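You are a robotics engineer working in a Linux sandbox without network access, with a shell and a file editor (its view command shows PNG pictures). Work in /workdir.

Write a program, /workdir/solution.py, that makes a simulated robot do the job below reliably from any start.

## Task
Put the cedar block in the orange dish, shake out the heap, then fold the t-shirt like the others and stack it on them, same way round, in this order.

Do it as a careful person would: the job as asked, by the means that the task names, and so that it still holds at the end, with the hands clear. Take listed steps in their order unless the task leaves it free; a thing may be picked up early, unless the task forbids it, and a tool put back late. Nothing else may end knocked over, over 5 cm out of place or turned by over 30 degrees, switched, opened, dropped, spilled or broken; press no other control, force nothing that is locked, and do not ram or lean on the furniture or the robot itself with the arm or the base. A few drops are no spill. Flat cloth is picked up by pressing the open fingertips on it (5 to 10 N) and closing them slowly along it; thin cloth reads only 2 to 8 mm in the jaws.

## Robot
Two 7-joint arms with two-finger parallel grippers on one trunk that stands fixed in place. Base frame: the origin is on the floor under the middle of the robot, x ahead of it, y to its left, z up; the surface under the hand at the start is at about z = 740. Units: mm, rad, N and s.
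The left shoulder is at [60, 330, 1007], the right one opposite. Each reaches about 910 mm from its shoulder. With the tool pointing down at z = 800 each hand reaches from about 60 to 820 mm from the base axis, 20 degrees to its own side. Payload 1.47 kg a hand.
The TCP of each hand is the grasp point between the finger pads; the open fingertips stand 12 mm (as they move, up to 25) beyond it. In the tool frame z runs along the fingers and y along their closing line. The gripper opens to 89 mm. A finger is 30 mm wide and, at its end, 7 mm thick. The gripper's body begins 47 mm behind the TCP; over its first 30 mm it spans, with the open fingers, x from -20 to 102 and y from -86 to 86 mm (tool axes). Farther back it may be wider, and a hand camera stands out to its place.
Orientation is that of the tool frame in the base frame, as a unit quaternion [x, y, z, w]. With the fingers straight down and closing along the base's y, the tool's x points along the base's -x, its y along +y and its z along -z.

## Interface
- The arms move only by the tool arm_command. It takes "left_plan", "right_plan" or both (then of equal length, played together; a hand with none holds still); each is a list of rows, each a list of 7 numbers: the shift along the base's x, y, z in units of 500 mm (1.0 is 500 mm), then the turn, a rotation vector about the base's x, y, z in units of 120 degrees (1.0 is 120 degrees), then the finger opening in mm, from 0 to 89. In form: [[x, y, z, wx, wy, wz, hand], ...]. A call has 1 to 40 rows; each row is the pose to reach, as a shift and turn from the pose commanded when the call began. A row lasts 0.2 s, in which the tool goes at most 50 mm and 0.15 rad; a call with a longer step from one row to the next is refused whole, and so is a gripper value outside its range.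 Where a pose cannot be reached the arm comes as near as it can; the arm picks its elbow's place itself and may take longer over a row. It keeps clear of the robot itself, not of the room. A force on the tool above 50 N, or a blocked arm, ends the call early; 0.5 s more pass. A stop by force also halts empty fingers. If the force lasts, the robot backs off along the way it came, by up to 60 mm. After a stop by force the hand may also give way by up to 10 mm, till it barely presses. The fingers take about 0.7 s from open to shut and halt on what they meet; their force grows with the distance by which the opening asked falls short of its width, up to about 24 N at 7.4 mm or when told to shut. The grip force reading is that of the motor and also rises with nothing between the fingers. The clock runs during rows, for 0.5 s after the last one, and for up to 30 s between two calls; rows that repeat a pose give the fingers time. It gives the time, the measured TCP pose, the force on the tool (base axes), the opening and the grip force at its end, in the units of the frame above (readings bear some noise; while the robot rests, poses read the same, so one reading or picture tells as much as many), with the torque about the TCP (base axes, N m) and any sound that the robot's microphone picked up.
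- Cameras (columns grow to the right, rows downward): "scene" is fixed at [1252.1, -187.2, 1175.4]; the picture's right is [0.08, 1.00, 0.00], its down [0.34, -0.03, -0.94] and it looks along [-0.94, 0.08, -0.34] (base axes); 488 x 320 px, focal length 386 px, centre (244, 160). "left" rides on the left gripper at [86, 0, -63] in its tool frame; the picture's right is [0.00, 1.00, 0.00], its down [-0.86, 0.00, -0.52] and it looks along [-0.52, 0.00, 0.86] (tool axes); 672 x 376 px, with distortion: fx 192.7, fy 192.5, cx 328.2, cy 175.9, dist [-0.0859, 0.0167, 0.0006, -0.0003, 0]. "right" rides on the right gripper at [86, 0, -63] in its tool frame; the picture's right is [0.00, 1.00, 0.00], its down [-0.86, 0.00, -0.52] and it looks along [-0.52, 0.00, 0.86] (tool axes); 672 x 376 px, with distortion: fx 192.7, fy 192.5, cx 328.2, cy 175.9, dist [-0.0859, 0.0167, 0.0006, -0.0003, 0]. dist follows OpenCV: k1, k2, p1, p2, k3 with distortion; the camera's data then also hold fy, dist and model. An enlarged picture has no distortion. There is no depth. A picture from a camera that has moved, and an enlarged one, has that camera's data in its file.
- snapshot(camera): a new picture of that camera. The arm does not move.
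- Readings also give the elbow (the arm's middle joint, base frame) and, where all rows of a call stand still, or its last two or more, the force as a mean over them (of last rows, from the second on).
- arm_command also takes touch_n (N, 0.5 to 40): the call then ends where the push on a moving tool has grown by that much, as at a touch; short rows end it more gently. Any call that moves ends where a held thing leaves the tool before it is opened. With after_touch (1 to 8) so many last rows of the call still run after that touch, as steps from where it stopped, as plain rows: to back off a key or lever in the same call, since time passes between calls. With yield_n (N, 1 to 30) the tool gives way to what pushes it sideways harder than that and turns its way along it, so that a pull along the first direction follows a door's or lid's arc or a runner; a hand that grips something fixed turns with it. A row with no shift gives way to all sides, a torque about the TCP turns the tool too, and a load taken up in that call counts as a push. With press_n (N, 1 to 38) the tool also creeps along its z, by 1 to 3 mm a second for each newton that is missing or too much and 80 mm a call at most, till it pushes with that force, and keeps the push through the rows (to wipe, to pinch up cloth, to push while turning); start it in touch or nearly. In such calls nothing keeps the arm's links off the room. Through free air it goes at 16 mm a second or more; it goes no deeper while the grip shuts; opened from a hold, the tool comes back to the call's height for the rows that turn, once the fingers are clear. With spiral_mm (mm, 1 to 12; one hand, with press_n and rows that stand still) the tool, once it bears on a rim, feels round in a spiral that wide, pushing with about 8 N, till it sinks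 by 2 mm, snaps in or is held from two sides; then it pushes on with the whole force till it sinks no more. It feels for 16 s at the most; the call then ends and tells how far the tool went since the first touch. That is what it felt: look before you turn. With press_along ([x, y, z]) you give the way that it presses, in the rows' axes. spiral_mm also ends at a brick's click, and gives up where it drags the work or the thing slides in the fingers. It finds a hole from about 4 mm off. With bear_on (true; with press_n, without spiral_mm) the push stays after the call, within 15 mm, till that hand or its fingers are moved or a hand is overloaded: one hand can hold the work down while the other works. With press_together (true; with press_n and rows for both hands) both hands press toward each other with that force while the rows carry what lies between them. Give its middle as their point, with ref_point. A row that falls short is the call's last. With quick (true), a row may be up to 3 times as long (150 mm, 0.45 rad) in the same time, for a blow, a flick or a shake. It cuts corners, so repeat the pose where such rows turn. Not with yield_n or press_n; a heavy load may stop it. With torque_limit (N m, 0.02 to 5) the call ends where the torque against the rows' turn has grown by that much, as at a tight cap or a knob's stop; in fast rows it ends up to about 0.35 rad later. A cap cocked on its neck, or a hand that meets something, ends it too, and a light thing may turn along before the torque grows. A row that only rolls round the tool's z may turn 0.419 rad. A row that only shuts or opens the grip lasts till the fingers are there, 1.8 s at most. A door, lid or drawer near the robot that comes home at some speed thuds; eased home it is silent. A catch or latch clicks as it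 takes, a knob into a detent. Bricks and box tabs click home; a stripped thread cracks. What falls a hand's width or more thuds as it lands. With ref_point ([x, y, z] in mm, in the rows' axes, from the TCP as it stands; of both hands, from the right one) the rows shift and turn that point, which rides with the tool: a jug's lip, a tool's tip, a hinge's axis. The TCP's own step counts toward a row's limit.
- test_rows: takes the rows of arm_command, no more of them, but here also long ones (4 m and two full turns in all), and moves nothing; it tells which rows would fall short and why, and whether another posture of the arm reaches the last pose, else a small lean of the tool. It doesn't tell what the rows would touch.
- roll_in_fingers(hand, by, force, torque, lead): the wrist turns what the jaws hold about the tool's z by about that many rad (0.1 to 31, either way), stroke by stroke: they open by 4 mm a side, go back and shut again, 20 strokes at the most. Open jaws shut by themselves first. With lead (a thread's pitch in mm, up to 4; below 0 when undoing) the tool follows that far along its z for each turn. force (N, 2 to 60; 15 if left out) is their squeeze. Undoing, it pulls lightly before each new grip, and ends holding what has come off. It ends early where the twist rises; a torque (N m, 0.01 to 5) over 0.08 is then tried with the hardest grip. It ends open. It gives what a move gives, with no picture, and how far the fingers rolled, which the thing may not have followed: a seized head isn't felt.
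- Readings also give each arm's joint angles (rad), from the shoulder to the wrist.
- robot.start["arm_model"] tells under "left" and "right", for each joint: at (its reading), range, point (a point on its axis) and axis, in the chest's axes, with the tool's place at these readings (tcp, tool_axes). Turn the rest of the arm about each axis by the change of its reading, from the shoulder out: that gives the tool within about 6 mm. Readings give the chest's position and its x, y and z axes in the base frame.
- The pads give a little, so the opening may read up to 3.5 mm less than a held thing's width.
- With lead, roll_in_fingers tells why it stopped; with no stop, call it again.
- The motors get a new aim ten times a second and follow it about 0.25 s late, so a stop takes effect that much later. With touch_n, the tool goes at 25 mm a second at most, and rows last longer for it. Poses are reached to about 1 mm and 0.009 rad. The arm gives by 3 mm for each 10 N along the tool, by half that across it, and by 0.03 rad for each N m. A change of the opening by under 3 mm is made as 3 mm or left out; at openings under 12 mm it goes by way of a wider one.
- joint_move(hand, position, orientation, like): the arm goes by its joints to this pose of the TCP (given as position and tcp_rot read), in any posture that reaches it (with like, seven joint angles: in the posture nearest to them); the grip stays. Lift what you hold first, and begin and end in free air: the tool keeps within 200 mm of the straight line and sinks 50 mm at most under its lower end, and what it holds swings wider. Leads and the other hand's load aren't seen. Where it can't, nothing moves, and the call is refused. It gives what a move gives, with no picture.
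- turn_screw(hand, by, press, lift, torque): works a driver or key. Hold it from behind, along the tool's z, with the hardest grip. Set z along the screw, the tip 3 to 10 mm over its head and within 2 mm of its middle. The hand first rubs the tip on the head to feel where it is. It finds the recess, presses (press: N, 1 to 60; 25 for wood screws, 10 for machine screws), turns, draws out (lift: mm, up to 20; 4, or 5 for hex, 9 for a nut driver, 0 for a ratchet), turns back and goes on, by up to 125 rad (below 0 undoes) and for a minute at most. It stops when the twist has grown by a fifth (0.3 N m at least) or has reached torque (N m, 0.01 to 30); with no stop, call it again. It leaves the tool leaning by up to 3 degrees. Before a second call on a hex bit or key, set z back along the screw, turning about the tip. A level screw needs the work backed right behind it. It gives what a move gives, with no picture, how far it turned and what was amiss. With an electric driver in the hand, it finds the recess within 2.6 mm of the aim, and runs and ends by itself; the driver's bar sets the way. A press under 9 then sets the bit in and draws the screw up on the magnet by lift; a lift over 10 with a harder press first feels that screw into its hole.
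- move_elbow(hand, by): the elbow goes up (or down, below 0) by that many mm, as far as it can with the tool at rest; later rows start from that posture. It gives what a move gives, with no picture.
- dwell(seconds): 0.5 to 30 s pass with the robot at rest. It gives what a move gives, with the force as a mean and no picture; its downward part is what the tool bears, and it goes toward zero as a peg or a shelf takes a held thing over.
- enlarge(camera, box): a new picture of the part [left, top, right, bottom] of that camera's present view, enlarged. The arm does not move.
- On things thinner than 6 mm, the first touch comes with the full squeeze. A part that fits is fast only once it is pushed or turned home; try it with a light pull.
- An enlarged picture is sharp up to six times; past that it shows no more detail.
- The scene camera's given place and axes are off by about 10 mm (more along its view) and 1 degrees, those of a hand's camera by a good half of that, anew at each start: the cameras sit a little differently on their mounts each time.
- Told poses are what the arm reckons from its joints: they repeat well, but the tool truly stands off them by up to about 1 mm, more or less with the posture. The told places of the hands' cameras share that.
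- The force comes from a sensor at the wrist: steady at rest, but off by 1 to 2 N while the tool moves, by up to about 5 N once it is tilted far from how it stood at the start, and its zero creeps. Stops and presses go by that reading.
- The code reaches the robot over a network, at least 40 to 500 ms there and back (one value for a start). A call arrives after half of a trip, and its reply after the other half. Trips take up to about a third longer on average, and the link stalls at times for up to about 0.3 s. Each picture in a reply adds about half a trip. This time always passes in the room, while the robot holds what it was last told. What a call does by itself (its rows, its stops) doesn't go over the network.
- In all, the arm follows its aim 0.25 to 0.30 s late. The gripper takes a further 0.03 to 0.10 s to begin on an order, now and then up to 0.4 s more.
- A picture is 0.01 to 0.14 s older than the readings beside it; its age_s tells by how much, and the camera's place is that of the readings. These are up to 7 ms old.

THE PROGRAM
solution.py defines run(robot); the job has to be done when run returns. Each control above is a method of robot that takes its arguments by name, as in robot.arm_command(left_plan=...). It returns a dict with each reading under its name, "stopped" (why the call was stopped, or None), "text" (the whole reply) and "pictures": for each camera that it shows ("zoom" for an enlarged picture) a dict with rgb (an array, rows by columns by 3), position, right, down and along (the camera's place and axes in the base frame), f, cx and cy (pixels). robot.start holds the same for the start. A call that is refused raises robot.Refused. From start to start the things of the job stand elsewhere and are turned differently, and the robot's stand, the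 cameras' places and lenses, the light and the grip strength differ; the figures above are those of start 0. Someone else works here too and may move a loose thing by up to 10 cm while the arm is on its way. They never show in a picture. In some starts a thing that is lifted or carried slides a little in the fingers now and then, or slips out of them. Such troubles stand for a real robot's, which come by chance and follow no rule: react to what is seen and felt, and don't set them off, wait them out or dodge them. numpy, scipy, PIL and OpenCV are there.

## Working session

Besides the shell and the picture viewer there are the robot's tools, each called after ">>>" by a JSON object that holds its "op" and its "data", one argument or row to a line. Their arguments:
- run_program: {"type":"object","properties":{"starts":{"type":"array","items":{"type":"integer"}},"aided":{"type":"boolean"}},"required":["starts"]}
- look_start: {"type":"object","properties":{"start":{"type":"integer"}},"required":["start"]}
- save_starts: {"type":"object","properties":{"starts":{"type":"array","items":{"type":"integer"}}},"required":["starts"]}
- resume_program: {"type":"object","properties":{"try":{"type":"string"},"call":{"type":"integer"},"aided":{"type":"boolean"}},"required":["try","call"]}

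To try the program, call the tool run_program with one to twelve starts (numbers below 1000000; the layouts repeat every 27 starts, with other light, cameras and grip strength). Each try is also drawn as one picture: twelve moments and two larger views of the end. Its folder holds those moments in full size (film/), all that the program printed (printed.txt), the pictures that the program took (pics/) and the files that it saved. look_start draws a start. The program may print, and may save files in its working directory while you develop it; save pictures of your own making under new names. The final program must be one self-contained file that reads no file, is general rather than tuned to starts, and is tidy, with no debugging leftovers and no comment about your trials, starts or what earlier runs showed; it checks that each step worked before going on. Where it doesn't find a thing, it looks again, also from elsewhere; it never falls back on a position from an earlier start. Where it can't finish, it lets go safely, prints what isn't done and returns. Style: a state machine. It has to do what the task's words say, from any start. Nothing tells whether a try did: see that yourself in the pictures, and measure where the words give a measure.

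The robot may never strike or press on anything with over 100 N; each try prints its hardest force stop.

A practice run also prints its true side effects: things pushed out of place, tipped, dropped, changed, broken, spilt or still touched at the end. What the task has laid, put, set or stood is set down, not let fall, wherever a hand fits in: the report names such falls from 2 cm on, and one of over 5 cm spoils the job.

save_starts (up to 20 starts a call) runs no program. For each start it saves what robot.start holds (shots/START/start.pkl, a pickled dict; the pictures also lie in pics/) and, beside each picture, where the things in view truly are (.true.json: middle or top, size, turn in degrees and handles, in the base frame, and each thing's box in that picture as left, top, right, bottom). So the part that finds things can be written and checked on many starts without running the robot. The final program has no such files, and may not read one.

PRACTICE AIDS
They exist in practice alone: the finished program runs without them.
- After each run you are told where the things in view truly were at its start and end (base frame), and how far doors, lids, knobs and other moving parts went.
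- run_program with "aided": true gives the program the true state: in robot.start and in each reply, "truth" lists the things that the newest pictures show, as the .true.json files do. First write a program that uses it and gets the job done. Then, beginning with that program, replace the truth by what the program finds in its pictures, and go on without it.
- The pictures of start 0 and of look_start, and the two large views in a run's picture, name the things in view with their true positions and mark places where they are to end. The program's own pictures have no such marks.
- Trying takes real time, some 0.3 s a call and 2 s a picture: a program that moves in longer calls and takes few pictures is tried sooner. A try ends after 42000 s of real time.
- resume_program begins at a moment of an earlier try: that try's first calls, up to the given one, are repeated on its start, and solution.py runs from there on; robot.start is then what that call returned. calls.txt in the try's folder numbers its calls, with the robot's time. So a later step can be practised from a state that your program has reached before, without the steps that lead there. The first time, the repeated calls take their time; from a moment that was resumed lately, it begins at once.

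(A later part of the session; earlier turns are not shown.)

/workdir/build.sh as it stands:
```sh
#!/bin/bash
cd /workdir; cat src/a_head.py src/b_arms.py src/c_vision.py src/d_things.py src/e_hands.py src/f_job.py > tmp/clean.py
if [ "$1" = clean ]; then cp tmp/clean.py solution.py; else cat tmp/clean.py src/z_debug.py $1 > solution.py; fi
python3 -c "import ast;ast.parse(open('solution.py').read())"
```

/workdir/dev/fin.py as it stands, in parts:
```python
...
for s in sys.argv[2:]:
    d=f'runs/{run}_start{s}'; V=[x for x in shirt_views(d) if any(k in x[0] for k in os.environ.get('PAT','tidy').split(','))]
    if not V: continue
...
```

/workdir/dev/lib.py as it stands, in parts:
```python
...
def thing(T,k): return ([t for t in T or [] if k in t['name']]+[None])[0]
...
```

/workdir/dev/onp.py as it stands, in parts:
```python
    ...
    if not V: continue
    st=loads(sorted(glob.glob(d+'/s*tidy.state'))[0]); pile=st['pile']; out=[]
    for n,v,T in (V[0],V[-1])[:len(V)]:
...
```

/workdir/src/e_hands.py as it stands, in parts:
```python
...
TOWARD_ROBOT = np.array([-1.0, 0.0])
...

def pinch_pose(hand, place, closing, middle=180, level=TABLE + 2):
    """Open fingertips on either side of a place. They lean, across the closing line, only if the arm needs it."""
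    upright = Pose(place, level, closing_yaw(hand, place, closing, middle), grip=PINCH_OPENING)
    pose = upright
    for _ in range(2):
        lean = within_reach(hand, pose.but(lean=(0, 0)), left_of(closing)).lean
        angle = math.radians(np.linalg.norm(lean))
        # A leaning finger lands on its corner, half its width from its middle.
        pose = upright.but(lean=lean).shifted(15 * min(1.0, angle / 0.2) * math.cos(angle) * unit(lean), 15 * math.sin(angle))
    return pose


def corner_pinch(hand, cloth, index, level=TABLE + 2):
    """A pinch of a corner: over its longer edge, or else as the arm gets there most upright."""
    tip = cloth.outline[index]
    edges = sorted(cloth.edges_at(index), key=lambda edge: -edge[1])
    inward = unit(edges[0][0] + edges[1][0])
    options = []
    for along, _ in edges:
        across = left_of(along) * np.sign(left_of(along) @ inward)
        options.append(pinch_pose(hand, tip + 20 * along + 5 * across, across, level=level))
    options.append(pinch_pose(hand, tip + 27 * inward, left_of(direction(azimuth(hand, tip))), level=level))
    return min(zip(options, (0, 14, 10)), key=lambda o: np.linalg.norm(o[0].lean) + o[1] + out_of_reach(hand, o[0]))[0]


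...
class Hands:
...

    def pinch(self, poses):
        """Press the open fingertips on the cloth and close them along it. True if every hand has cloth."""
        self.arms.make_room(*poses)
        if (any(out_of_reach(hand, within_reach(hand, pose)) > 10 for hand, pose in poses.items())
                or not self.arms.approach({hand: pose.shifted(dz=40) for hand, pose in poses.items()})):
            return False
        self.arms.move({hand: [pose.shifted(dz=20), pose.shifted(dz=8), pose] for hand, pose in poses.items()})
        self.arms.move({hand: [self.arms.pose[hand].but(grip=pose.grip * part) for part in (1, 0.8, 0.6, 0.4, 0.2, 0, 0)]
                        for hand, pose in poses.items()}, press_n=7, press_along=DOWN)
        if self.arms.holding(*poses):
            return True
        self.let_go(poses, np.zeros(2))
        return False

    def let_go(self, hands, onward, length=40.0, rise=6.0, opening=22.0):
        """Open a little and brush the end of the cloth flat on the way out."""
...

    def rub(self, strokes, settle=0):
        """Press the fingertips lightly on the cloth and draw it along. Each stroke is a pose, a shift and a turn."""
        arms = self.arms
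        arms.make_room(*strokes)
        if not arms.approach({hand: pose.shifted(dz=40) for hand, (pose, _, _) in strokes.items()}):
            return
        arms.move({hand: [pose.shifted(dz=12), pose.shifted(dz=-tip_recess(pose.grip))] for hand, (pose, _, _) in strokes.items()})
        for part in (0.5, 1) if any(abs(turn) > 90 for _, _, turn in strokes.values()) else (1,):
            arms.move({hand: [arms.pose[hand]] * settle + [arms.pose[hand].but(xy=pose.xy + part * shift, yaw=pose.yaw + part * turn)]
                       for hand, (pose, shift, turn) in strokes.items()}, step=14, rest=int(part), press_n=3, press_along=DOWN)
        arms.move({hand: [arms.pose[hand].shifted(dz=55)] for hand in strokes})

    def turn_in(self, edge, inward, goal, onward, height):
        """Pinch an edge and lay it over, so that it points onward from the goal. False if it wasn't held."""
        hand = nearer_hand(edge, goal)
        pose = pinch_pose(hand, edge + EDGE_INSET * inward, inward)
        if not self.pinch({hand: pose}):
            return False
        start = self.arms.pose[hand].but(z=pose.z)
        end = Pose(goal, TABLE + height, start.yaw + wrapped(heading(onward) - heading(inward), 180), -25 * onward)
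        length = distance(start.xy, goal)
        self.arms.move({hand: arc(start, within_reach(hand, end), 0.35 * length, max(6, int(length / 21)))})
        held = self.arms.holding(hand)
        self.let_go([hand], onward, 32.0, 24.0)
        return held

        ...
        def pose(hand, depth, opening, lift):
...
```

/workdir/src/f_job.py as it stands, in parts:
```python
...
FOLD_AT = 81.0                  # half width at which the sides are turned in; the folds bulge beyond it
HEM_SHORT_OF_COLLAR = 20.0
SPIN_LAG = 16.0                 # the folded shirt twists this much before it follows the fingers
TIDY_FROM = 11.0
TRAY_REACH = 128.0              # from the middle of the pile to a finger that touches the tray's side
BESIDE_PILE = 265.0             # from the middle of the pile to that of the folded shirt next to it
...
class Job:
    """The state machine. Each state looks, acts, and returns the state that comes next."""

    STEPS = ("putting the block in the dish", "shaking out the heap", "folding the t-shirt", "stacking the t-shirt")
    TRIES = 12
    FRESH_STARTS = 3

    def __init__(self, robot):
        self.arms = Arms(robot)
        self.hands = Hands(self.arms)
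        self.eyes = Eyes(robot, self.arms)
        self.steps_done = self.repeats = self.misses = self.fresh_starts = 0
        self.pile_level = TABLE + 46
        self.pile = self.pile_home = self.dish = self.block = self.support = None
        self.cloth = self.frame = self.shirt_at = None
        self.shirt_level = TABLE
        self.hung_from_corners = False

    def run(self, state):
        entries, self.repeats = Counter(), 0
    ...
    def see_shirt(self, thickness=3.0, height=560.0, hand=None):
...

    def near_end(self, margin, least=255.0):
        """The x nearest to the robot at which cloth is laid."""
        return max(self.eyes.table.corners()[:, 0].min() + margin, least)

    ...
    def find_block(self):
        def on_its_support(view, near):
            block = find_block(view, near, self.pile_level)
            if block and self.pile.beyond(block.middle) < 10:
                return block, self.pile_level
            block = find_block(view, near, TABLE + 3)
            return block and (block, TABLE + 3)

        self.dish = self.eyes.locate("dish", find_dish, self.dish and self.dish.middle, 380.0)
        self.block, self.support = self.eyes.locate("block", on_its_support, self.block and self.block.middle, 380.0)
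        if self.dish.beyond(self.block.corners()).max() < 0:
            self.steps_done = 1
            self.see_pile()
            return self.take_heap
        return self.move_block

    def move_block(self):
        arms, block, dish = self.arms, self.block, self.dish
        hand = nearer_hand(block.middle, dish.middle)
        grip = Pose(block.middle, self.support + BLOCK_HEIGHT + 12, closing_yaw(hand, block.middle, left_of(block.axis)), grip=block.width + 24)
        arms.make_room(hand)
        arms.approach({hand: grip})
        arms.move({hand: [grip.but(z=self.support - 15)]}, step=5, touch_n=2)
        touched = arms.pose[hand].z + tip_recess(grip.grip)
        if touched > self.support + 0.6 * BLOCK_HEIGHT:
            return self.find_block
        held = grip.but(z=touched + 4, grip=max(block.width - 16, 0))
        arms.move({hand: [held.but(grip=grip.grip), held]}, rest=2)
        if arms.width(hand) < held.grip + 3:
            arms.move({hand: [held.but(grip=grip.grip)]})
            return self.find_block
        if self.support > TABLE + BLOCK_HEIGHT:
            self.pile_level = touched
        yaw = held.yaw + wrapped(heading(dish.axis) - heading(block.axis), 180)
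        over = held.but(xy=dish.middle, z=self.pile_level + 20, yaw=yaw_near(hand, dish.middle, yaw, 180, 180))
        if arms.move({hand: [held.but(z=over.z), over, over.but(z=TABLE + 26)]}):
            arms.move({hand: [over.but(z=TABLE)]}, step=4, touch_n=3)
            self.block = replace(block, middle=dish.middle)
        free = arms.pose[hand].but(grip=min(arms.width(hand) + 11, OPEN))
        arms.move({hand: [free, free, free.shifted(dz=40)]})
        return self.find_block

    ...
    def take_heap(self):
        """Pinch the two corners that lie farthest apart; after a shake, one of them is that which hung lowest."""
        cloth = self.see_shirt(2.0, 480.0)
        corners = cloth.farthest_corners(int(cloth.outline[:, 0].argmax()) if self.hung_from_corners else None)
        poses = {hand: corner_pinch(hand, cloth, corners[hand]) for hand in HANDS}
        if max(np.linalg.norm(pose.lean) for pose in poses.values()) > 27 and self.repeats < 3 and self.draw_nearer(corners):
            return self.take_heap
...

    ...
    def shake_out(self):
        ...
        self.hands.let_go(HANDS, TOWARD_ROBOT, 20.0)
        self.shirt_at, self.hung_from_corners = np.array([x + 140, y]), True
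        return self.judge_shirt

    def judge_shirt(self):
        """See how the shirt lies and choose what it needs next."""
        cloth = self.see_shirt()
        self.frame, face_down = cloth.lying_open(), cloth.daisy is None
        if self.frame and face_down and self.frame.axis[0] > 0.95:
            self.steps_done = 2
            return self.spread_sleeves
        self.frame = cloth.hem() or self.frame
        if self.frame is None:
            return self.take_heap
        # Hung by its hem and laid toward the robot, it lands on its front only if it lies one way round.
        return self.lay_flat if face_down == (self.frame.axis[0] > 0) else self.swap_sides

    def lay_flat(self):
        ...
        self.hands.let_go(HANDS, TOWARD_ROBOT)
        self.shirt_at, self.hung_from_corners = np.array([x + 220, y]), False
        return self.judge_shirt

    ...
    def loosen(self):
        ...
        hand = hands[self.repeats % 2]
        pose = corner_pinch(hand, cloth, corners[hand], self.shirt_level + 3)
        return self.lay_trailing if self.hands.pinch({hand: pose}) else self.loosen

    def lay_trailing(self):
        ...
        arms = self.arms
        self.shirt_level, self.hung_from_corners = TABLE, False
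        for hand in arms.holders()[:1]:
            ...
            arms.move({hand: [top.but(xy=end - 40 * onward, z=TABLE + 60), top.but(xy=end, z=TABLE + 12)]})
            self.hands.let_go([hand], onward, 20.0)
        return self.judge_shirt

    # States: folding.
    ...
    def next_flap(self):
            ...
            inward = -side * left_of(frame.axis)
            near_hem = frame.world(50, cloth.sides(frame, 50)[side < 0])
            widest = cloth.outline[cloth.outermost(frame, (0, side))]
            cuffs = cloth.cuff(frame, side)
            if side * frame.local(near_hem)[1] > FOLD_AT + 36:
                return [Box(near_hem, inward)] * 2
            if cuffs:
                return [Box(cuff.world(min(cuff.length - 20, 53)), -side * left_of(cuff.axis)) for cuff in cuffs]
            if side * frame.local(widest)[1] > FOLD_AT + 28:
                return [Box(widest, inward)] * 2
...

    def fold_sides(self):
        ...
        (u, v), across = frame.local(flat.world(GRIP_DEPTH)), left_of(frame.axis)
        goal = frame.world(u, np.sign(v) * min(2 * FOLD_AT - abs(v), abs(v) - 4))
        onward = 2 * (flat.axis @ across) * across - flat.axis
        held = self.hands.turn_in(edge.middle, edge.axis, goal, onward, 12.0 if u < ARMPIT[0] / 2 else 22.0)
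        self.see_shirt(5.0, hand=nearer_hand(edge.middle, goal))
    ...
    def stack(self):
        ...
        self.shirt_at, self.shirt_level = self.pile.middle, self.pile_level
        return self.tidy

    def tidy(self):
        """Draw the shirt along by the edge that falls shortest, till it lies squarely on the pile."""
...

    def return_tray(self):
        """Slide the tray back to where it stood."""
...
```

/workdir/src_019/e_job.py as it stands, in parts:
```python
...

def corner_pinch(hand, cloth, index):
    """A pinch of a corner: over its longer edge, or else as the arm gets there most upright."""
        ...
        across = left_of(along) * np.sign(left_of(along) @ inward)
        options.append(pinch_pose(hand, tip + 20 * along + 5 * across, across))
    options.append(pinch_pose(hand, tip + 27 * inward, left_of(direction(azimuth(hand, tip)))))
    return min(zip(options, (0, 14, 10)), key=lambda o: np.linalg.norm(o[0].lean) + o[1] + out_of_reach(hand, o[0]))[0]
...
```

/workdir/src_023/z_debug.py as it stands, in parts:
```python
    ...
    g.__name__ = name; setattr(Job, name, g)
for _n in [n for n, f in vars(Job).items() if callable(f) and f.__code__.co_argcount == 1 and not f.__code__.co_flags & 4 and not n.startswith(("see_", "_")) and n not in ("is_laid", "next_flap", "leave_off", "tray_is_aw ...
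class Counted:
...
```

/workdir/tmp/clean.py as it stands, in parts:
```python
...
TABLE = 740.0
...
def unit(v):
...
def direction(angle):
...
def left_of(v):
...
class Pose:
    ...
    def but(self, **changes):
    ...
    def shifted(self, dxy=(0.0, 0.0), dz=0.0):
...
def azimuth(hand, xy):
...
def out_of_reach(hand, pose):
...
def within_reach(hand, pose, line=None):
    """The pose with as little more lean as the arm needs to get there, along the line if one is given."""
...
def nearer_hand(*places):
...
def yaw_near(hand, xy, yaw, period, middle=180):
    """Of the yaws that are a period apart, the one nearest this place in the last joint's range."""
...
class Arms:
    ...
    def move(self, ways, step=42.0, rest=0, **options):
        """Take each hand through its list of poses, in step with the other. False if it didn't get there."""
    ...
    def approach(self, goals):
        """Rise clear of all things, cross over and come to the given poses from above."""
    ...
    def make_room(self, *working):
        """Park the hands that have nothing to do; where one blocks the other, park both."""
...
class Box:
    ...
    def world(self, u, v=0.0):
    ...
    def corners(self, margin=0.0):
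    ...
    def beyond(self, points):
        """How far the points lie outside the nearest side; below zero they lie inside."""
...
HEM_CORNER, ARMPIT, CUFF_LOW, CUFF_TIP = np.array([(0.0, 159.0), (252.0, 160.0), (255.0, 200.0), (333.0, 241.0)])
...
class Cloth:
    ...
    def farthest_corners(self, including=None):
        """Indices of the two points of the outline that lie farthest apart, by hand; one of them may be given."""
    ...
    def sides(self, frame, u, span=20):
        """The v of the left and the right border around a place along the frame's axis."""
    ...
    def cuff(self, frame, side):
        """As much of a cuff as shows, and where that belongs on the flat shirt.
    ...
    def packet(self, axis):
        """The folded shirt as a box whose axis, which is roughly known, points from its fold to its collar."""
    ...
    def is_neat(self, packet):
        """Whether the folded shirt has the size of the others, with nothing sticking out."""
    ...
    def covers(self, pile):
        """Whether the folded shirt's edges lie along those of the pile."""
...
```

View /workdir/tmp/m.png

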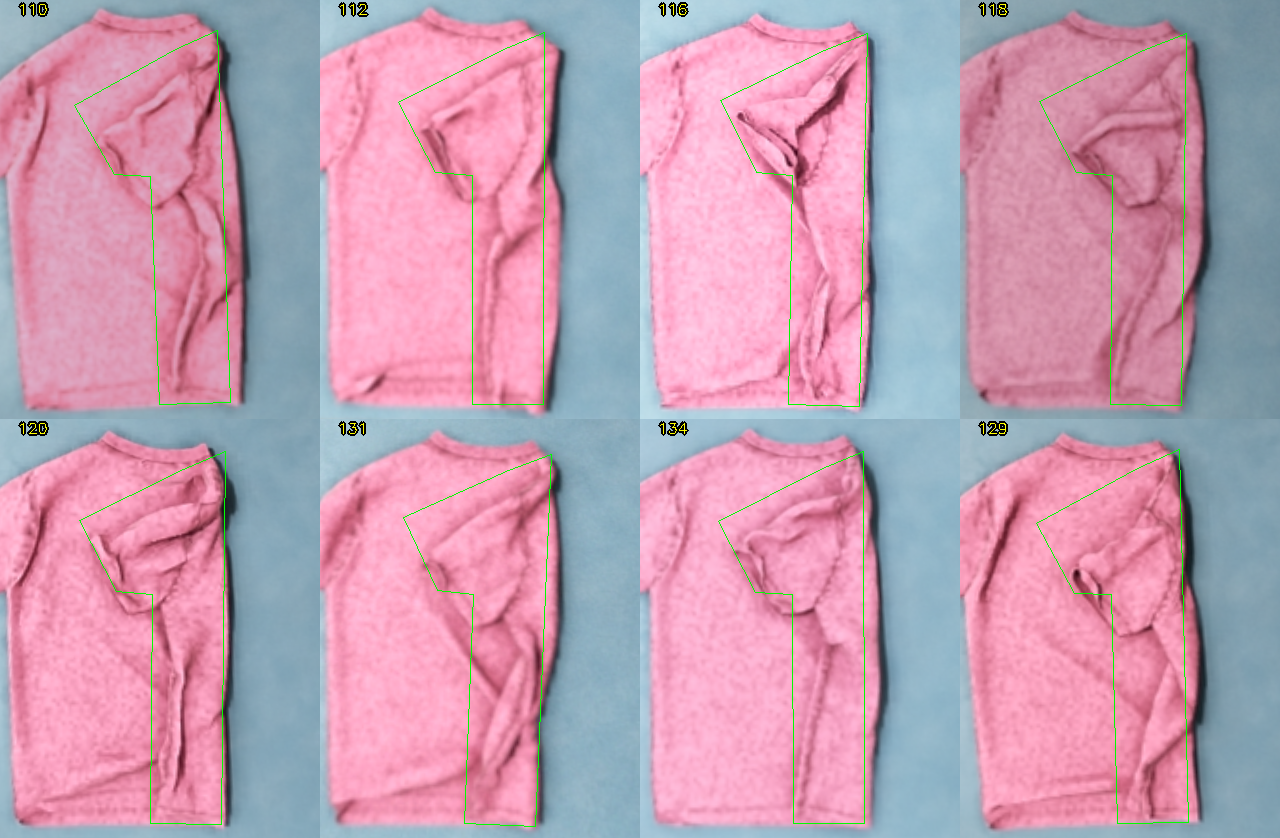

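```bash
cd /workdir; cp -r src src_024; grep -n "stopped\|left the" runs/02[34]_start*/log.txt | grep -v "changed by as" | cut -c1-60,150-330 | head; PAT=take_heap,judge N=5 COLS=5 SC=2.4 R=330 python3 dev/seq.py 024 120; sed -n '/^== take_heap/,/^== judge/p' runs/024_start120/log.txt | grep -v view | cut -c1-200 | head -24
```

```text
runs/023_start90/log.txt:27:  t=48.2 R250 r[551,-383,806,-18eft the tool; the commanded 
runs/024_start112/log.txt:58:  t=106.0 R1302 l[697,274,1089,[0.2,0.5,0.1] stopped in row 5 (right hand): the arm was blocked; the commanded pose is n
runs/024_start120/log.txt:47:  t=89.3 R981 l[568,234,1073,90,0.4] stopped in row 11 (left hand): the held thing left the tool; the commanded 
runs/024_start124/log.txt:194:  t=353.1 R6482 r[318,-379,844ing left the tool; the commanded 
runs/024_start129/log.txt:185:  t=398.7 R6636 r[436,-345,845g left the tool; the commanded 
== take_heap t=61.7 R215 calls=42
  t=63.7 R220 r[320,-539,1130,-200,0,0,89] w88.7 F[0,0,0] J[-0.3,-0.5,-0.3] 
  t=66.0 R227 l[612,191,1113,180,14,0,89] w88.7 F[0,0,0] J[0.2,0.1,0.1] 
  t=70.1 R240 l[783,209,901,170,12,-2,40] w39.7 F[0,0,0] J[0.1,0.8,0.1] r[570,184,900,-113,5,8,40] w40.0 F[0,0,0] J[0.6,0.9,0.4] 
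  t=72.2 R246 l[786,207,785,170,8,-1,40] w39.7 F[0,-1,0] J[0.1,1.0,0.1] r[570,184,784,-113,2,6,40] w40.0 F[0,0,0] J[0.6,1.1,0.4] 
  t=74.3 R306 l[784,206,744,170,8,-1,40] w39.7 F[0,-1,2] J[0.1,1.1,0.1] r[571,184,745,-113,3,5,40] w40.0 F[0,0,3] J[0.6,1.1,0.3] 
  t=82.3 R700 l[786,207,744,170,8,-1,0] w6.5 F[0,0,7] J[0.1,1.1,0.1] r[572,185,743,-113,3,5,0] w1.9 F[1,0,7] J[0.6,1.1,0.3] 
== shake_out t=82.3 R700 calls=49
  t=86.6 R876 l[569,180,1072,90,0,0,0] w6.5 F[0,-1,0] J[0.0,0.2,0.3] r[568,-179,1073,-90,0,0,0] w1.9 F[0,1,0] J[-0.1,0.2,0.4] 
  t=89.3 R981 l[568,234,1073,90,0,0,0] w0.0 F[0,0,0] J[-0.1,0.2,0.3] r[568,-235,1073,-90,0,0,0] w1.9 F[0,0,0] J[-0.1,0.2,0.4] stopped in row 11 (left hand): the held thing left the tool; the commanded
  t=91.4 R1041 r[568,-235,1073,-90,0,0,0] w1.9 F[0,0,0] J[-0.1,0.2,0.4] 
== lay_trailing t=91.4 R1041 calls=52
  t=93.7 R1084 l[568,234,1073,90,0,0,89] w88.7 F[0,0,0] J[-0.1,0.2,0.3] 
  t=96.2 R1128 l[319,540,1130,200,0,0,89] w88.7 F[0,0,0] J[-0.5,-0.4,-0.1] 
  t=99.9 R1202 r[421,199,1240,-180,16,23,0] w1.9 F[0,0,-1] J[0.6,0.4,0.6] 
  t=102.7 R1284 r[420,199,1239,-180,17,25,0] w1.9 F[1,0,-1] J[0.6,0.3,0.6] 
  t=107.6 R1411 r[420,-259,754,-180,0,0,0] w1.9 F[0,0,0] J[0.0,0.1,0.1] 
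  t=109.5 R1452 r[419,-288,800,-180,0,0,22] w22.0 F[0,0,0] J[0.0,-0.1,0.1] 
== judge_shirt t=109.5 R1452 calls=58
== take_heap t=114.2 R1467 calls=61
  t=115.6 R1470 l[357,1,1194,180,14,0,89] w88.7 F[0,0,0] J[-0.5,-0.5,1.0] 
  t=118.1 R1478 l[357,1,1194,180,14,0,89] w88.7 F[0,0,0] J[0.8,-0.1,0.1] r[320,-541,1130,-200,0,0,89] w88.7 F[0,0,0] J[-0.3,-0.5,-0.3] 
  t=121.2 R1487 l[321,540,1130,200,0,0,89] w88.7 F[0,0,0] J[0.6,-0.8,-0.7] 
  t=124.4 R1495 r[333,-11,1114,-180,14,0,89] w88.7 F[0,0,0] J[-0.2,-0.5,0.8] 
```

View /workdir/tmp/m.png

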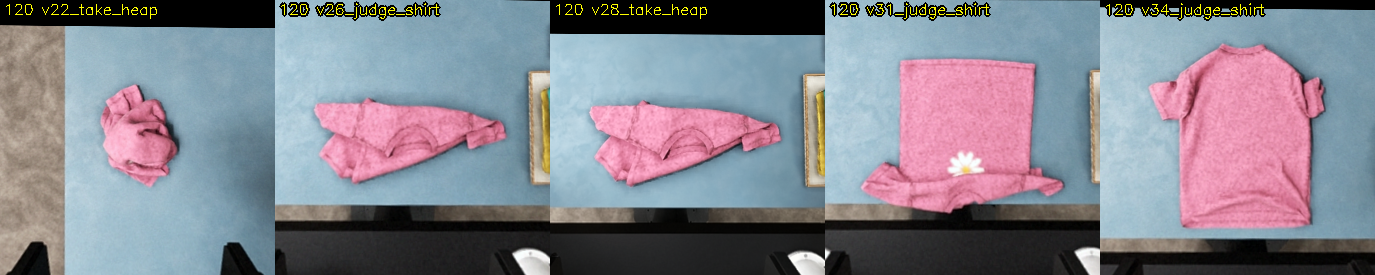

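```bash
cd /workdir; sed -n '50,64p' runs/024_start112/log.txt | grep -v view | cut -c1-260; echo; sed -n '/^== move_block/,/^== take_heap/p' runs/023_start90/log.txt | grep -v view | cut -c1-200; ls runs/024_start112; grep -n -i "blocked" -B1 -A1 runs/024_start112/calls.txt | cut -c1-600 | head
```

```text
  t=85.3 R620 l[783,378,899,186,10,1,40] w40.5 F[0,0,0] J[-0.1,0.8,0.0] r[594,139,899,-200,8,1,40] w39.6 F[0,0,0] J[0.5,0.9,0.4] 
  t=86.8 R624 l[783,378,784,186,6,1,40] w40.5 F[0,0,1] J[-0.1,1.0,0.0] r[595,139,784,-200,6,-2,40] w39.6 F[0,0,0] J[0.6,1.1,0.4] 
  t=88.0 R646 l[783,378,744,186,6,0,40] w40.5 F[0,0,0] J[-0.1,1.1,0.0] r[594,139,744,-200,6,-2,40] w39.6 F[0,0,0] J[0.6,1.1,0.3] 
  t=96.1 R977 l[784,377,743,186,6,0,0] w7.1 F[-1,-1,7] J[-0.1,1.1,0.0] r[594,141,742,-200,6,-1,0] w2.8 F[0,0,7] J[0.6,1.1,0.3] 
== shake_out t=96.1 R977 calls=57
  t=99.9 R1105 l[664,225,1074,270,4,-1,0] w3.2 F[0,0,0] J[0.3,0.5,-0.2] r[664,-137,1074,-270,7,3,0] w2.3 F[0,1,0] J[0.2,0.5,0.2] 
  t=103.0 R1213 l[664,278,1074,270,4,-1,0] w3.2 F[0,-3,0] J[0.2,0.4,-0.2] r[664,-188,1073,-270,7,3,0] w2.3 F[0,3,0] J[0.1,0.4,0.1] stopped in row 13 (right hand): the force on the tool changed by as much as
  t=103.8 R1244 l[695,273,1077,270,8,-1,0] w3.2 F[0,-2,1] J[0.2,0.5,-0.2] r[695,-183,1077,-270,10,2,0] w2.3 F[0,2,0] J[0.2,0.5,0.1] 
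  t=106.0 R1302 l[697,274,1089,270,10,0,0] w3.2 F[1,-2,-2] J[0.2,0.5,-0.2] r[697,-182,1105,-270,13,3,0] w2.3 F[1,2,-5] J[0.2,0.5,0.1] stopped in row 5 (right hand): the arm was blocked; the commanded pose is n
  t=109.8 R1414 l[365,272,759,270,0,0,0] w3.2 F[0,-2,0] J[0.3,-0.1,-0.1] r[365,-183,762,-270,0,0,0] w2.3 F[0,1,0] J[0.3,-0.1,0.2] 
  t=111.8 R1455 l[336,273,805,270,0,0,22] w22.1 F[0,0,0] J[0.3,-0.4,-0.1] r[338,-183,808,-270,0,0,22] w21.6 F[0,0,-1] J[0.3,-0.3,0.2] 
== judge_shirt t=111.8 R1455 calls=63
  t=114.5 R1463 r[320,-539,1131,-200,0,0,89] w88.8 F[0,0,0] J[0.4,-0.6,-0.7] 
  t=117.6 R1470 l[445,45,1194,180,14,0,89] w88.8 F[1,0,0] J[0.7,-0.1,0.0] 

== move_block t=39.0 R192 calls=29
  t=41.0 R200 r[506,-379,900,-168,0,0,60] w60.0 F[0,0,0] J[0.0,-0.0,-0.1] 
  t=42.1 R204 r[507,-380,819,-168,0,0,60] w60.0 F[0,0,0] J[0.0,0.1,-0.1] 
  t=44.8 R220 r[506,-380,782,-168,0,0,60] w60.0 F[0,0,0] J[-0.0,0.2,-0.1] stopped in row 10 (right hand): the force on the tool changed by as much as
  t=46.7 R237 r[506,-380,790,-168,0,0,20] w38.1 F[0,0,0] J[-0.0,0.2,-0.1] 
  t=48.2 R250 r[551,-383,806,-189,0,0,20] w20.1 F[-2,0,2] J[0.0,0.3,-0.1] stopped in row 4 (right hand): the held thing left the tool; the commanded 
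  t=49.9 R263 r[551,-384,846,-189,0,0,31] w30.9 F[0,0,0] J[0.0,0.2,-0.1] 
== find_block t=49.9 R263 calls=35
  t=51.7 R271 r[662,-399,1014,-180,14,0,89] w88.5 F[0,0,0] J[-0.0,0.2,-0.1] 
  t=53.7 R280 r[444,-380,1013,-180,14,0,89] w88.5 F[0,0,0] J[-0.0,-0.5,-0.1] 
== move_block t=53.7 R283 calls=39
  t=55.8 R291 r[522,-379,900,-176,0,0,60] w60.0 F[0,0,0] J[0.0,0.0,-0.1] 
  t=56.9 R295 r[522,-379,819,-176,0,0,60] w60.0 F[0,0,0] J[0.0,0.2,-0.1] 
  t=59.5 R309 r[523,-380,782,-176,0,0,60] w60.0 F[0,0,0] J[0.0,0.2,-0.1] stopped in row 9 (right hand): the force on the tool changed by as much as 
  t=61.5 R326 r[521,-379,790,-176,0,0,20] w38.1 F[-1,0,2] J[0.0,0.2,-0.1] 
  t=65.9 R356 r[725,-399,767,-269,0,0,20] w38.1 F[0,0,0] J[0.1,0.9,-0.3] 
  t=67.9 R369 r[726,-399,751,-269,0,0,20] w38.1 F[0,0,0] J[0.1,0.9,-0.3] stopped in row 7 (right hand): the force on the tool changed by as much as 
  t=70.2 R380 r[725,-399,788,-269,0,0,49] w48.9 F[0,0,0] J[0.1,0.9,-0.3] 
== find_block t=70.2 R380 calls=46
  t=73.5 R395 r[662,-398,1015,-180,14,0,89] w88.8 F[0,0,1] J[0.0,0.2,-0.1] 
  t=75.3 R405 r[663,-400,1014,-180,14,0,89] w88.8 F[0,0,0] J[0.0,0.2,-0.1] 
  t=77.5 R416 r[442,-380,1053,-180,14,0,89] w88.8 F[0,0,0] J[-0.0,-0.5,-0.1] 
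== take_heap t=77.5 R418 calls=52
calls.txt
film
film.png
log.txt
n56.png
n57.png
pics
printed.txt
s01_survey.state
s13_find_block.state
s16_move_block.state
s17_find_block.state
s21_take_heap.state
s23_take_heap.state
s25_shake_out.state
s26_judge_shirt.state
s28_lay_flat.state
s29_judge_shirt.state
s31_spread_sleeves.state
s33_spread_sleeves.state
s35_spread_sleeves.state
s36_fold_sides.state
s38_fold_sides.state
s40_fold_sides.state
s42_fold_sides.state
s44_fold_sides.state
s45_fold_in_half.state
s46_line_up.state
s49_line_up.state
s52_line_up.state
s55_stack.state
s58_tidy.state
s60_return_tray.state
s62_return_tray.state
solution.py
v12_survey.pkl
v14_find_block.pkl
v15_find_block.pkl
v18_find_block.pkl
v19_find_block.pkl
v20_find_block.pkl
v22_take_heap.pkl
v24_take_heap.pkl
v27_judge_shirt.pkl
v30_judge_shirt.pkl
v32_spread_sleeves.pkl
v34_spread_sleeves.pkl
v37_fold_sides.pkl
v39_fold_sides.pkl
v41_fold_sides.pkl
v43_fold_sides.pkl
v47_line_up.pkl
v48_line_up.pkl
v50_line_up.pkl
v51_line_up.pkl
v53_line_up.pkl
v54_line_up.pkl
v59_tidy.pkl
v61_return_tray.pkl
```

```bash
cd /workdir; python3 - <<'E'
def rep(a,b):
    global s
    assert s.count(a)==1,(s.count(a),a)
    s=s.replace(a,b)
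s=open('src/f_job.py').read()
rep("TIDY_FROM = 11.0\n","")
rep("HEM_SHORT_OF_COLLAR = 20.0\n","HEM_PINCH_AT, CUFF_PINCH_AT = 50.0, 53.0\nCUFF_PULL = 25.0                # toward the collar, which draws the side seam straight\nHEM_SHORT_OF_COLLAR = 20.0\n")
rep("    FRESH_STARTS = 3\n","    FRESH_STARTS = 3\n    SHAKES_IN_A_ROW = 3\n")
rep("        self.hung_from_corners = False\n\n    def run","        self.trailing = None        # the way in which the part that hung lowest lies\n        self.shakes_left = self.SHAKES_IN_A_ROW\n\n    def run")
rep('''        over = held.but(xy=dish.middle, z=self.pile_level + 20, yaw=yaw_near(hand, dish.middle, yaw, 180, 180))
        if arms.move({hand: [held.but(z=over.z), over, over.but(z=TABLE + 26)]}):
''','''        over = held.but(xy=dish.middle, z=TABLE + 26, yaw=yaw_near(hand, dish.middle, yaw, 180, 180))
        before = over.shifted(45 * unit(block.middle - dish.middle)).but(z=self.pile_level + 14)
        if arms.move({hand: [held.but(z=before.z), before, over]}):
''')
rep('''    def near_end(self''','''    def lowest_corner(self):
        return None if self.trailing is None else int(np.argmax(self.cloth.outline @ self.trailing))

    def near_end(self''')
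rep("corners = cloth.farthest_corners(int(cloth.outline[:, 0].argmax()) if self.hung_from_corners else None)","corners = cloth.farthest_corners(self.lowest_corner())")
rep("after a shake, one of them is that which hung lowest","once it has hung, one of them is that which was lowest")
rep("self.shirt_at, self.hung_from_corners = np.array([x + 140, y]), True","self.shirt_at, self.trailing = np.array([x + 140, y]), -TOWARD_ROBOT\n        self.shakes_left -= 1")
rep('''        cloth = self.see_shirt()
        self.frame, face_down''','''        cloth = self.see_shirt()
        if min(thing.beyond(cloth.outline).min() for thing in (self.pile, self.dish)) < -10:
            return self.loosen
        self.frame, face_down''')
rep('''        if self.frame is None:
            return self.take_heap
''','''        if self.frame is None:
            return self.take_heap if self.shakes_left > 0 or self.trailing is None else self.rehang
''')
rep("self.shirt_at, self.hung_from_corners = np.array([x + 220, y]), False","self.shirt_at, self.trailing = np.array([x + 220, y]), -TOWARD_ROBOT")
rep('''        self.steps_done = 1
        cloth = self.see_shirt(5.0, 480.0)
''','''        self.steps_done, self.shakes_left = 1, 0
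        cloth = self.see_shirt(5.0, 480.0)
''')
rep('''        pose = corner_pinch(hand, cloth, corners[hand], self.shirt_level + 3)
        return self.lay_trailing if self.hands.pinch({hand: pose}) else self.loosen
''','''        pose = corner_pinch(hand, cloth, corners[hand])
        return self.lay_trailing if self.hands.pinch({hand: pose}, feel_from=self.pile_level + 45) else self.loosen

    def rehang(self):
        """Pinch only the corner that hung lowest; hung from there, the shirt loses its folds."""
        self.shakes_left = self.SHAKES_IN_A_ROW
        corner = self.lowest_corner()
        hand = nearer_hand(self.cloth.outline[corner])
        return self.lay_trailing if self.hands.pinch({hand: corner_pinch(hand, self.cloth, corner)}) else self.judge_shirt
''')
rep("self.shirt_level, self.hung_from_corners = TABLE, False","self.shirt_level, self.trailing = TABLE, None")
rep('''            self.hands.let_go([hand], onward, 20.0)
        return self.judge_shirt''','''            self.hands.let_go([hand], onward, 20.0)
            self.trailing = -onward
        return self.judge_shirt''')
rep("near_hem = frame.world(50, cloth.sides(frame, 50)[side < 0])","near_hem = frame.world(HEM_PINCH_AT, cloth.sides(frame, HEM_PINCH_AT)[side < 0])")
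rep("min(cuff.length - 20, 53)","min(cuff.length - 20, CUFF_PINCH_AT)")
rep("> FOLD_AT + 28:","> FOLD_AT + 40:")
rep("> FOLD_AT + 36:","> FOLD_AT + 40:")
rep('''        goal = frame.world(u, np.sign(v) * min(2 * FOLD_AT - abs(v), abs(v) - 4))
''','''        pull, height = (0.0, 15.0) if u < ARMPIT[0] - 30 else (CUFF_PULL, 22.0)
        goal = frame.world(u + pull, 2 * FOLD_AT * np.sign(v) - v)
''')
rep("onward, 12.0 if u < ARMPIT[0] / 2 else 22.0)","onward, height)")
i=s.index("    def tidy(self):"); j=s.index("    def return_tray")
s=s[:i]+'''    def check_stack(self):
        """See that the shirt lies face up and squarely on the pile."""
        cloth = self.see_shirt(12.0, 420.0)
        if cloth.daisy is None or not cloth.is_neat(cloth.packet(self.pile.axis)) or not cloth.covers(self.pile):
            return self.loosen
        self.steps_done = 4
        return None

'''+s[j:]
rep("return self.tidy","return self.check_stack")
open('src/f_job.py','w').write(s)

s=open('src/e_hands.py').read()
rep("[arms.pose[hand]] * settle + ","")
rep(", settle=0","")
rep('''def pinch_pose(hand, place, closing, middle=180, level=TABLE + 2):''','''def pinch_pose(hand, place, closing, middle=180, level=TABLE + 2):''')
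rep("def corner_pinch(hand, cloth, index, level=TABLE + 2):","def corner_pinch(hand, cloth, index):")
rep(", across, level=level))",", across))")
rep("left_of(direction(azimuth(hand, tip))), level=level))","left_of(direction(azimuth(hand, tip)))))")
rep('''    def pinch(self, poses):
        """Press the open fingertips on the cloth and close them along it. True if every hand has cloth."""
        self.arms.make_room(*poses)
        if (any(out_of_reach(hand, within_reach(hand, pose)) > 10 for hand, pose in poses.items())
                or not self.arms.approach({hand: pose.shifted(dz=40) for hand, pose in poses.items()})):
            return False
        self.arms.move({hand: [pose.shifted(dz=20), pose.shifted(dz=8), pose] for hand, pose in poses.items()})
''','''    def pinch(self, poses, feel_from=None):
        """Press the open fingertips on the cloth and close them along it. True if every hand has cloth.

        Where the cloth may lie on something, the fingers feel their way down from the given height.
        """
        self.arms.make_room(*poses)
        if (any(out_of_reach(hand, within_reach(hand, pose)) > 10 for hand, pose in poses.items())
                or not self.arms.approach({hand: pose.but(z=feel_from or pose.z + 40) for hand, pose in poses.items()})):
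            return False
        if feel_from:
            self.arms.move({hand: [pose] for hand, pose in poses.items()}, step=5, touch_n=3)
        else:
            self.arms.move({hand: [pose.shifted(dz=20), pose.shifted(dz=8), pose] for hand, pose in poses.items()})
''')
open('src/e_hands.py','w').write(s)
s=open('src/z_debug.py').read()
rep('"leave_off", "tray_is_away")','"leave_off", "tray_is_away", "lowest_corner")')
open('src/z_debug.py','w').write(s)
E
sed -i "s/'tidy'/'check_stack'/g" dev/mock.py; sed -i "s/os.environ.get('PAT','tidy')/os.environ.get('PAT','check_stack')/; s#s\*tidy.state#s*check_stack.state#" dev/fin.py; sed -i "s/'tidy'/'check_stack'/; s#s\*tidy.state#s*check_stack.state#" dev/onp.py; ./build.sh clean; sed -n 70,120p dev/mock.py; python3 dev/mock.py 0 1 22 24 2>&1 | cut -c1-400 | tail -8
```

```text
    job.eyes.table=Box(np.array([min(175+50*round((tray[0]-345)/50),325)+400,tray[1]+830-650]),direction(90),1300,800)
    job.eyes.survey=job.eyes.sweep; job.eyes.picture=lambda h,b:None
    S={'last':None,'n':0}; C=pickle.load(open('tmp/cal016.pkl','rb'))
    def locate(colour,find,near=None,height=420.0,hand=None):
        if colour=='pile': th=job.pile or pile
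        elif colour=='dish': th=dish
        elif colour=='block': th=(Box(dish.middle,dish.axis,70,38),743) if S['last']=='move_block' else (Box(ctr('block'),direction(thing(T,'block')['yaw']),70,38),786)
        else:
            L=S['last']
            if m.state=='take_heap':
                k=n if n in C else 0
                p,TT=pickle.load(open(f'runs/016_start{k}/heap.pkl','rb')); v=View('left',p); v.remount(C[k]['left'])
                c=lambda TT:np.array(thing(TT,'pink').get('centre') or thing(TT,'pink').get('top'))[:2]
                sh=c(T)-c(truth(k)); v.place=v.place+np.r_[sh,0]; top=v.overhead(c(T),460,742,1.5); o=top.patches(top.shirt,8000,gap=8)[0]
                if L=='take_heap':
                    mv=job.shirt_at-Cloth(top,o).middle; mv=mv+40*unit(mv); o=o+mv; top.origin=top.origin+mv; m.warn['drag']=mv.round().tolist()
                th=Cloth(top,o)
            elif m.state=='judge_shirt' and L=='shake_out': th=synth(Box(job.shirt_at+(150,0),direction(175)),[(0,0),HEM_CORNER,(200,170),(280,245),(300,0)],face)
            elif m.state=='judge_shirt': m.warn['lane']=job.shirt_at[1]; th=synth(Box(job.shirt_at-(220,0),direction(2)),[(0,0),HEM_CORNER,ARMPIT,(258,188),(345,200),(345,165),SHOULDER_POINT,COLLAR_TIP,NAPE])
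            elif m.state=='spread_sleeves': th=synth(job.frame,FULL)
            elif m.state=='fold_sides':
                S['n']+=1; th=synth2(job.frame,*[(FULL,HALF1),(FULL,HALF2),(HALF1,HALF2),(HALF2,HALF2)][min(S['n']-1,3)])
            elif m.state in('line_up','loosen'): th=synth(Box(job.shirt_at,job.frame.axis if job.frame.axis[0]>0 else direction(172)),PACK)
            elif m.state=='check_stack': th=synth(Box(job.pile.world(*[(15,0),(0,14),(-16,0),(0,0)][min(job.repeats,3)]),job.pile.axis),PACK,True)
            else: th=synth(Box(job.shirt_at,job.pile.axis),PACK,True)
        at=th[0].middle if isinstance(th,tuple) else th.middle
        looking=hand or nearer_hand(at); job.arms.make_room(looking); job.arms.approach({looking:job.eyes.vantage(looking,at,height,180)})
        return th
    job.eyes.locate=locate
    st=job.survey; seq=[]
    while st and len(seq)<40:
        S['last']=m.state; m.state=st.__name__; seq.append(m.state); nx=st(); job.repeats=job.repeats+1 if nx==st else 0; st=nx
        if m.state=='stack': m.warn['at']=(job.frame.middle.round().tolist(),job.pile.middle.round().tolist(),round(job.pile.middle[1]-pile.middle[1]))
    job.leave_off()
    print(n,len(seq),m.calls,str(m.warn).replace('np.float64','').replace("'",""))
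    return m,seq
if __name__=='__main__':
    for n in ([int(a) for a in sys.argv[1:]] or range(27)):
        try:
            m,seq=go(n%27)
        except Exception as e:
            import traceback; print(n,traceback.format_exc()[-700:])
    print(seq,{k:round(v) for k,v in m.t.items()})
0 22 124 {survey:J7r: 171, lane: (0.0), at: ([354.0, -1.0], [354.0, -265.0], 226)}
1 21 116 {lane: (65.0), stack:J7l: 174, at: ([350.0, -0.0], [404.0, -336.0], 0)}
22 23 135 {drag: [-160.0, -300.0], lay_flat:reachr: 13, lane: (330.0), fold_in_half:lowleanr: 42, fold_in_half:reachr: 14, at: ([350.0, 165.0], [335.0, -100.0], -84)}
24 23 125 {drag: [-126.0, 33.0], lane: (-170.0), at: ([399.0, -51.0], [441.0, -315.0], 423)}
['survey', 'find_block', 'move_block', 'find_block', 'take_heap', 'take_heap', 'shake_out', 'judge_shirt', 'lay_flat', 'judge_shirt', 'spread_sleeves', 'spread_sleeves', 'fold_sides', 'fold_sides', 'fold_sides', 'fold_sides', 'fold_sides', 'fold_in_half', 'line_up', 'line_up', 'line_up', 'stack', 'check_stack'] {'survey': 27, 'find_block': 10, 'move_block': 15, 'take_heap': 24, 'shake_out': 17, 'j
```

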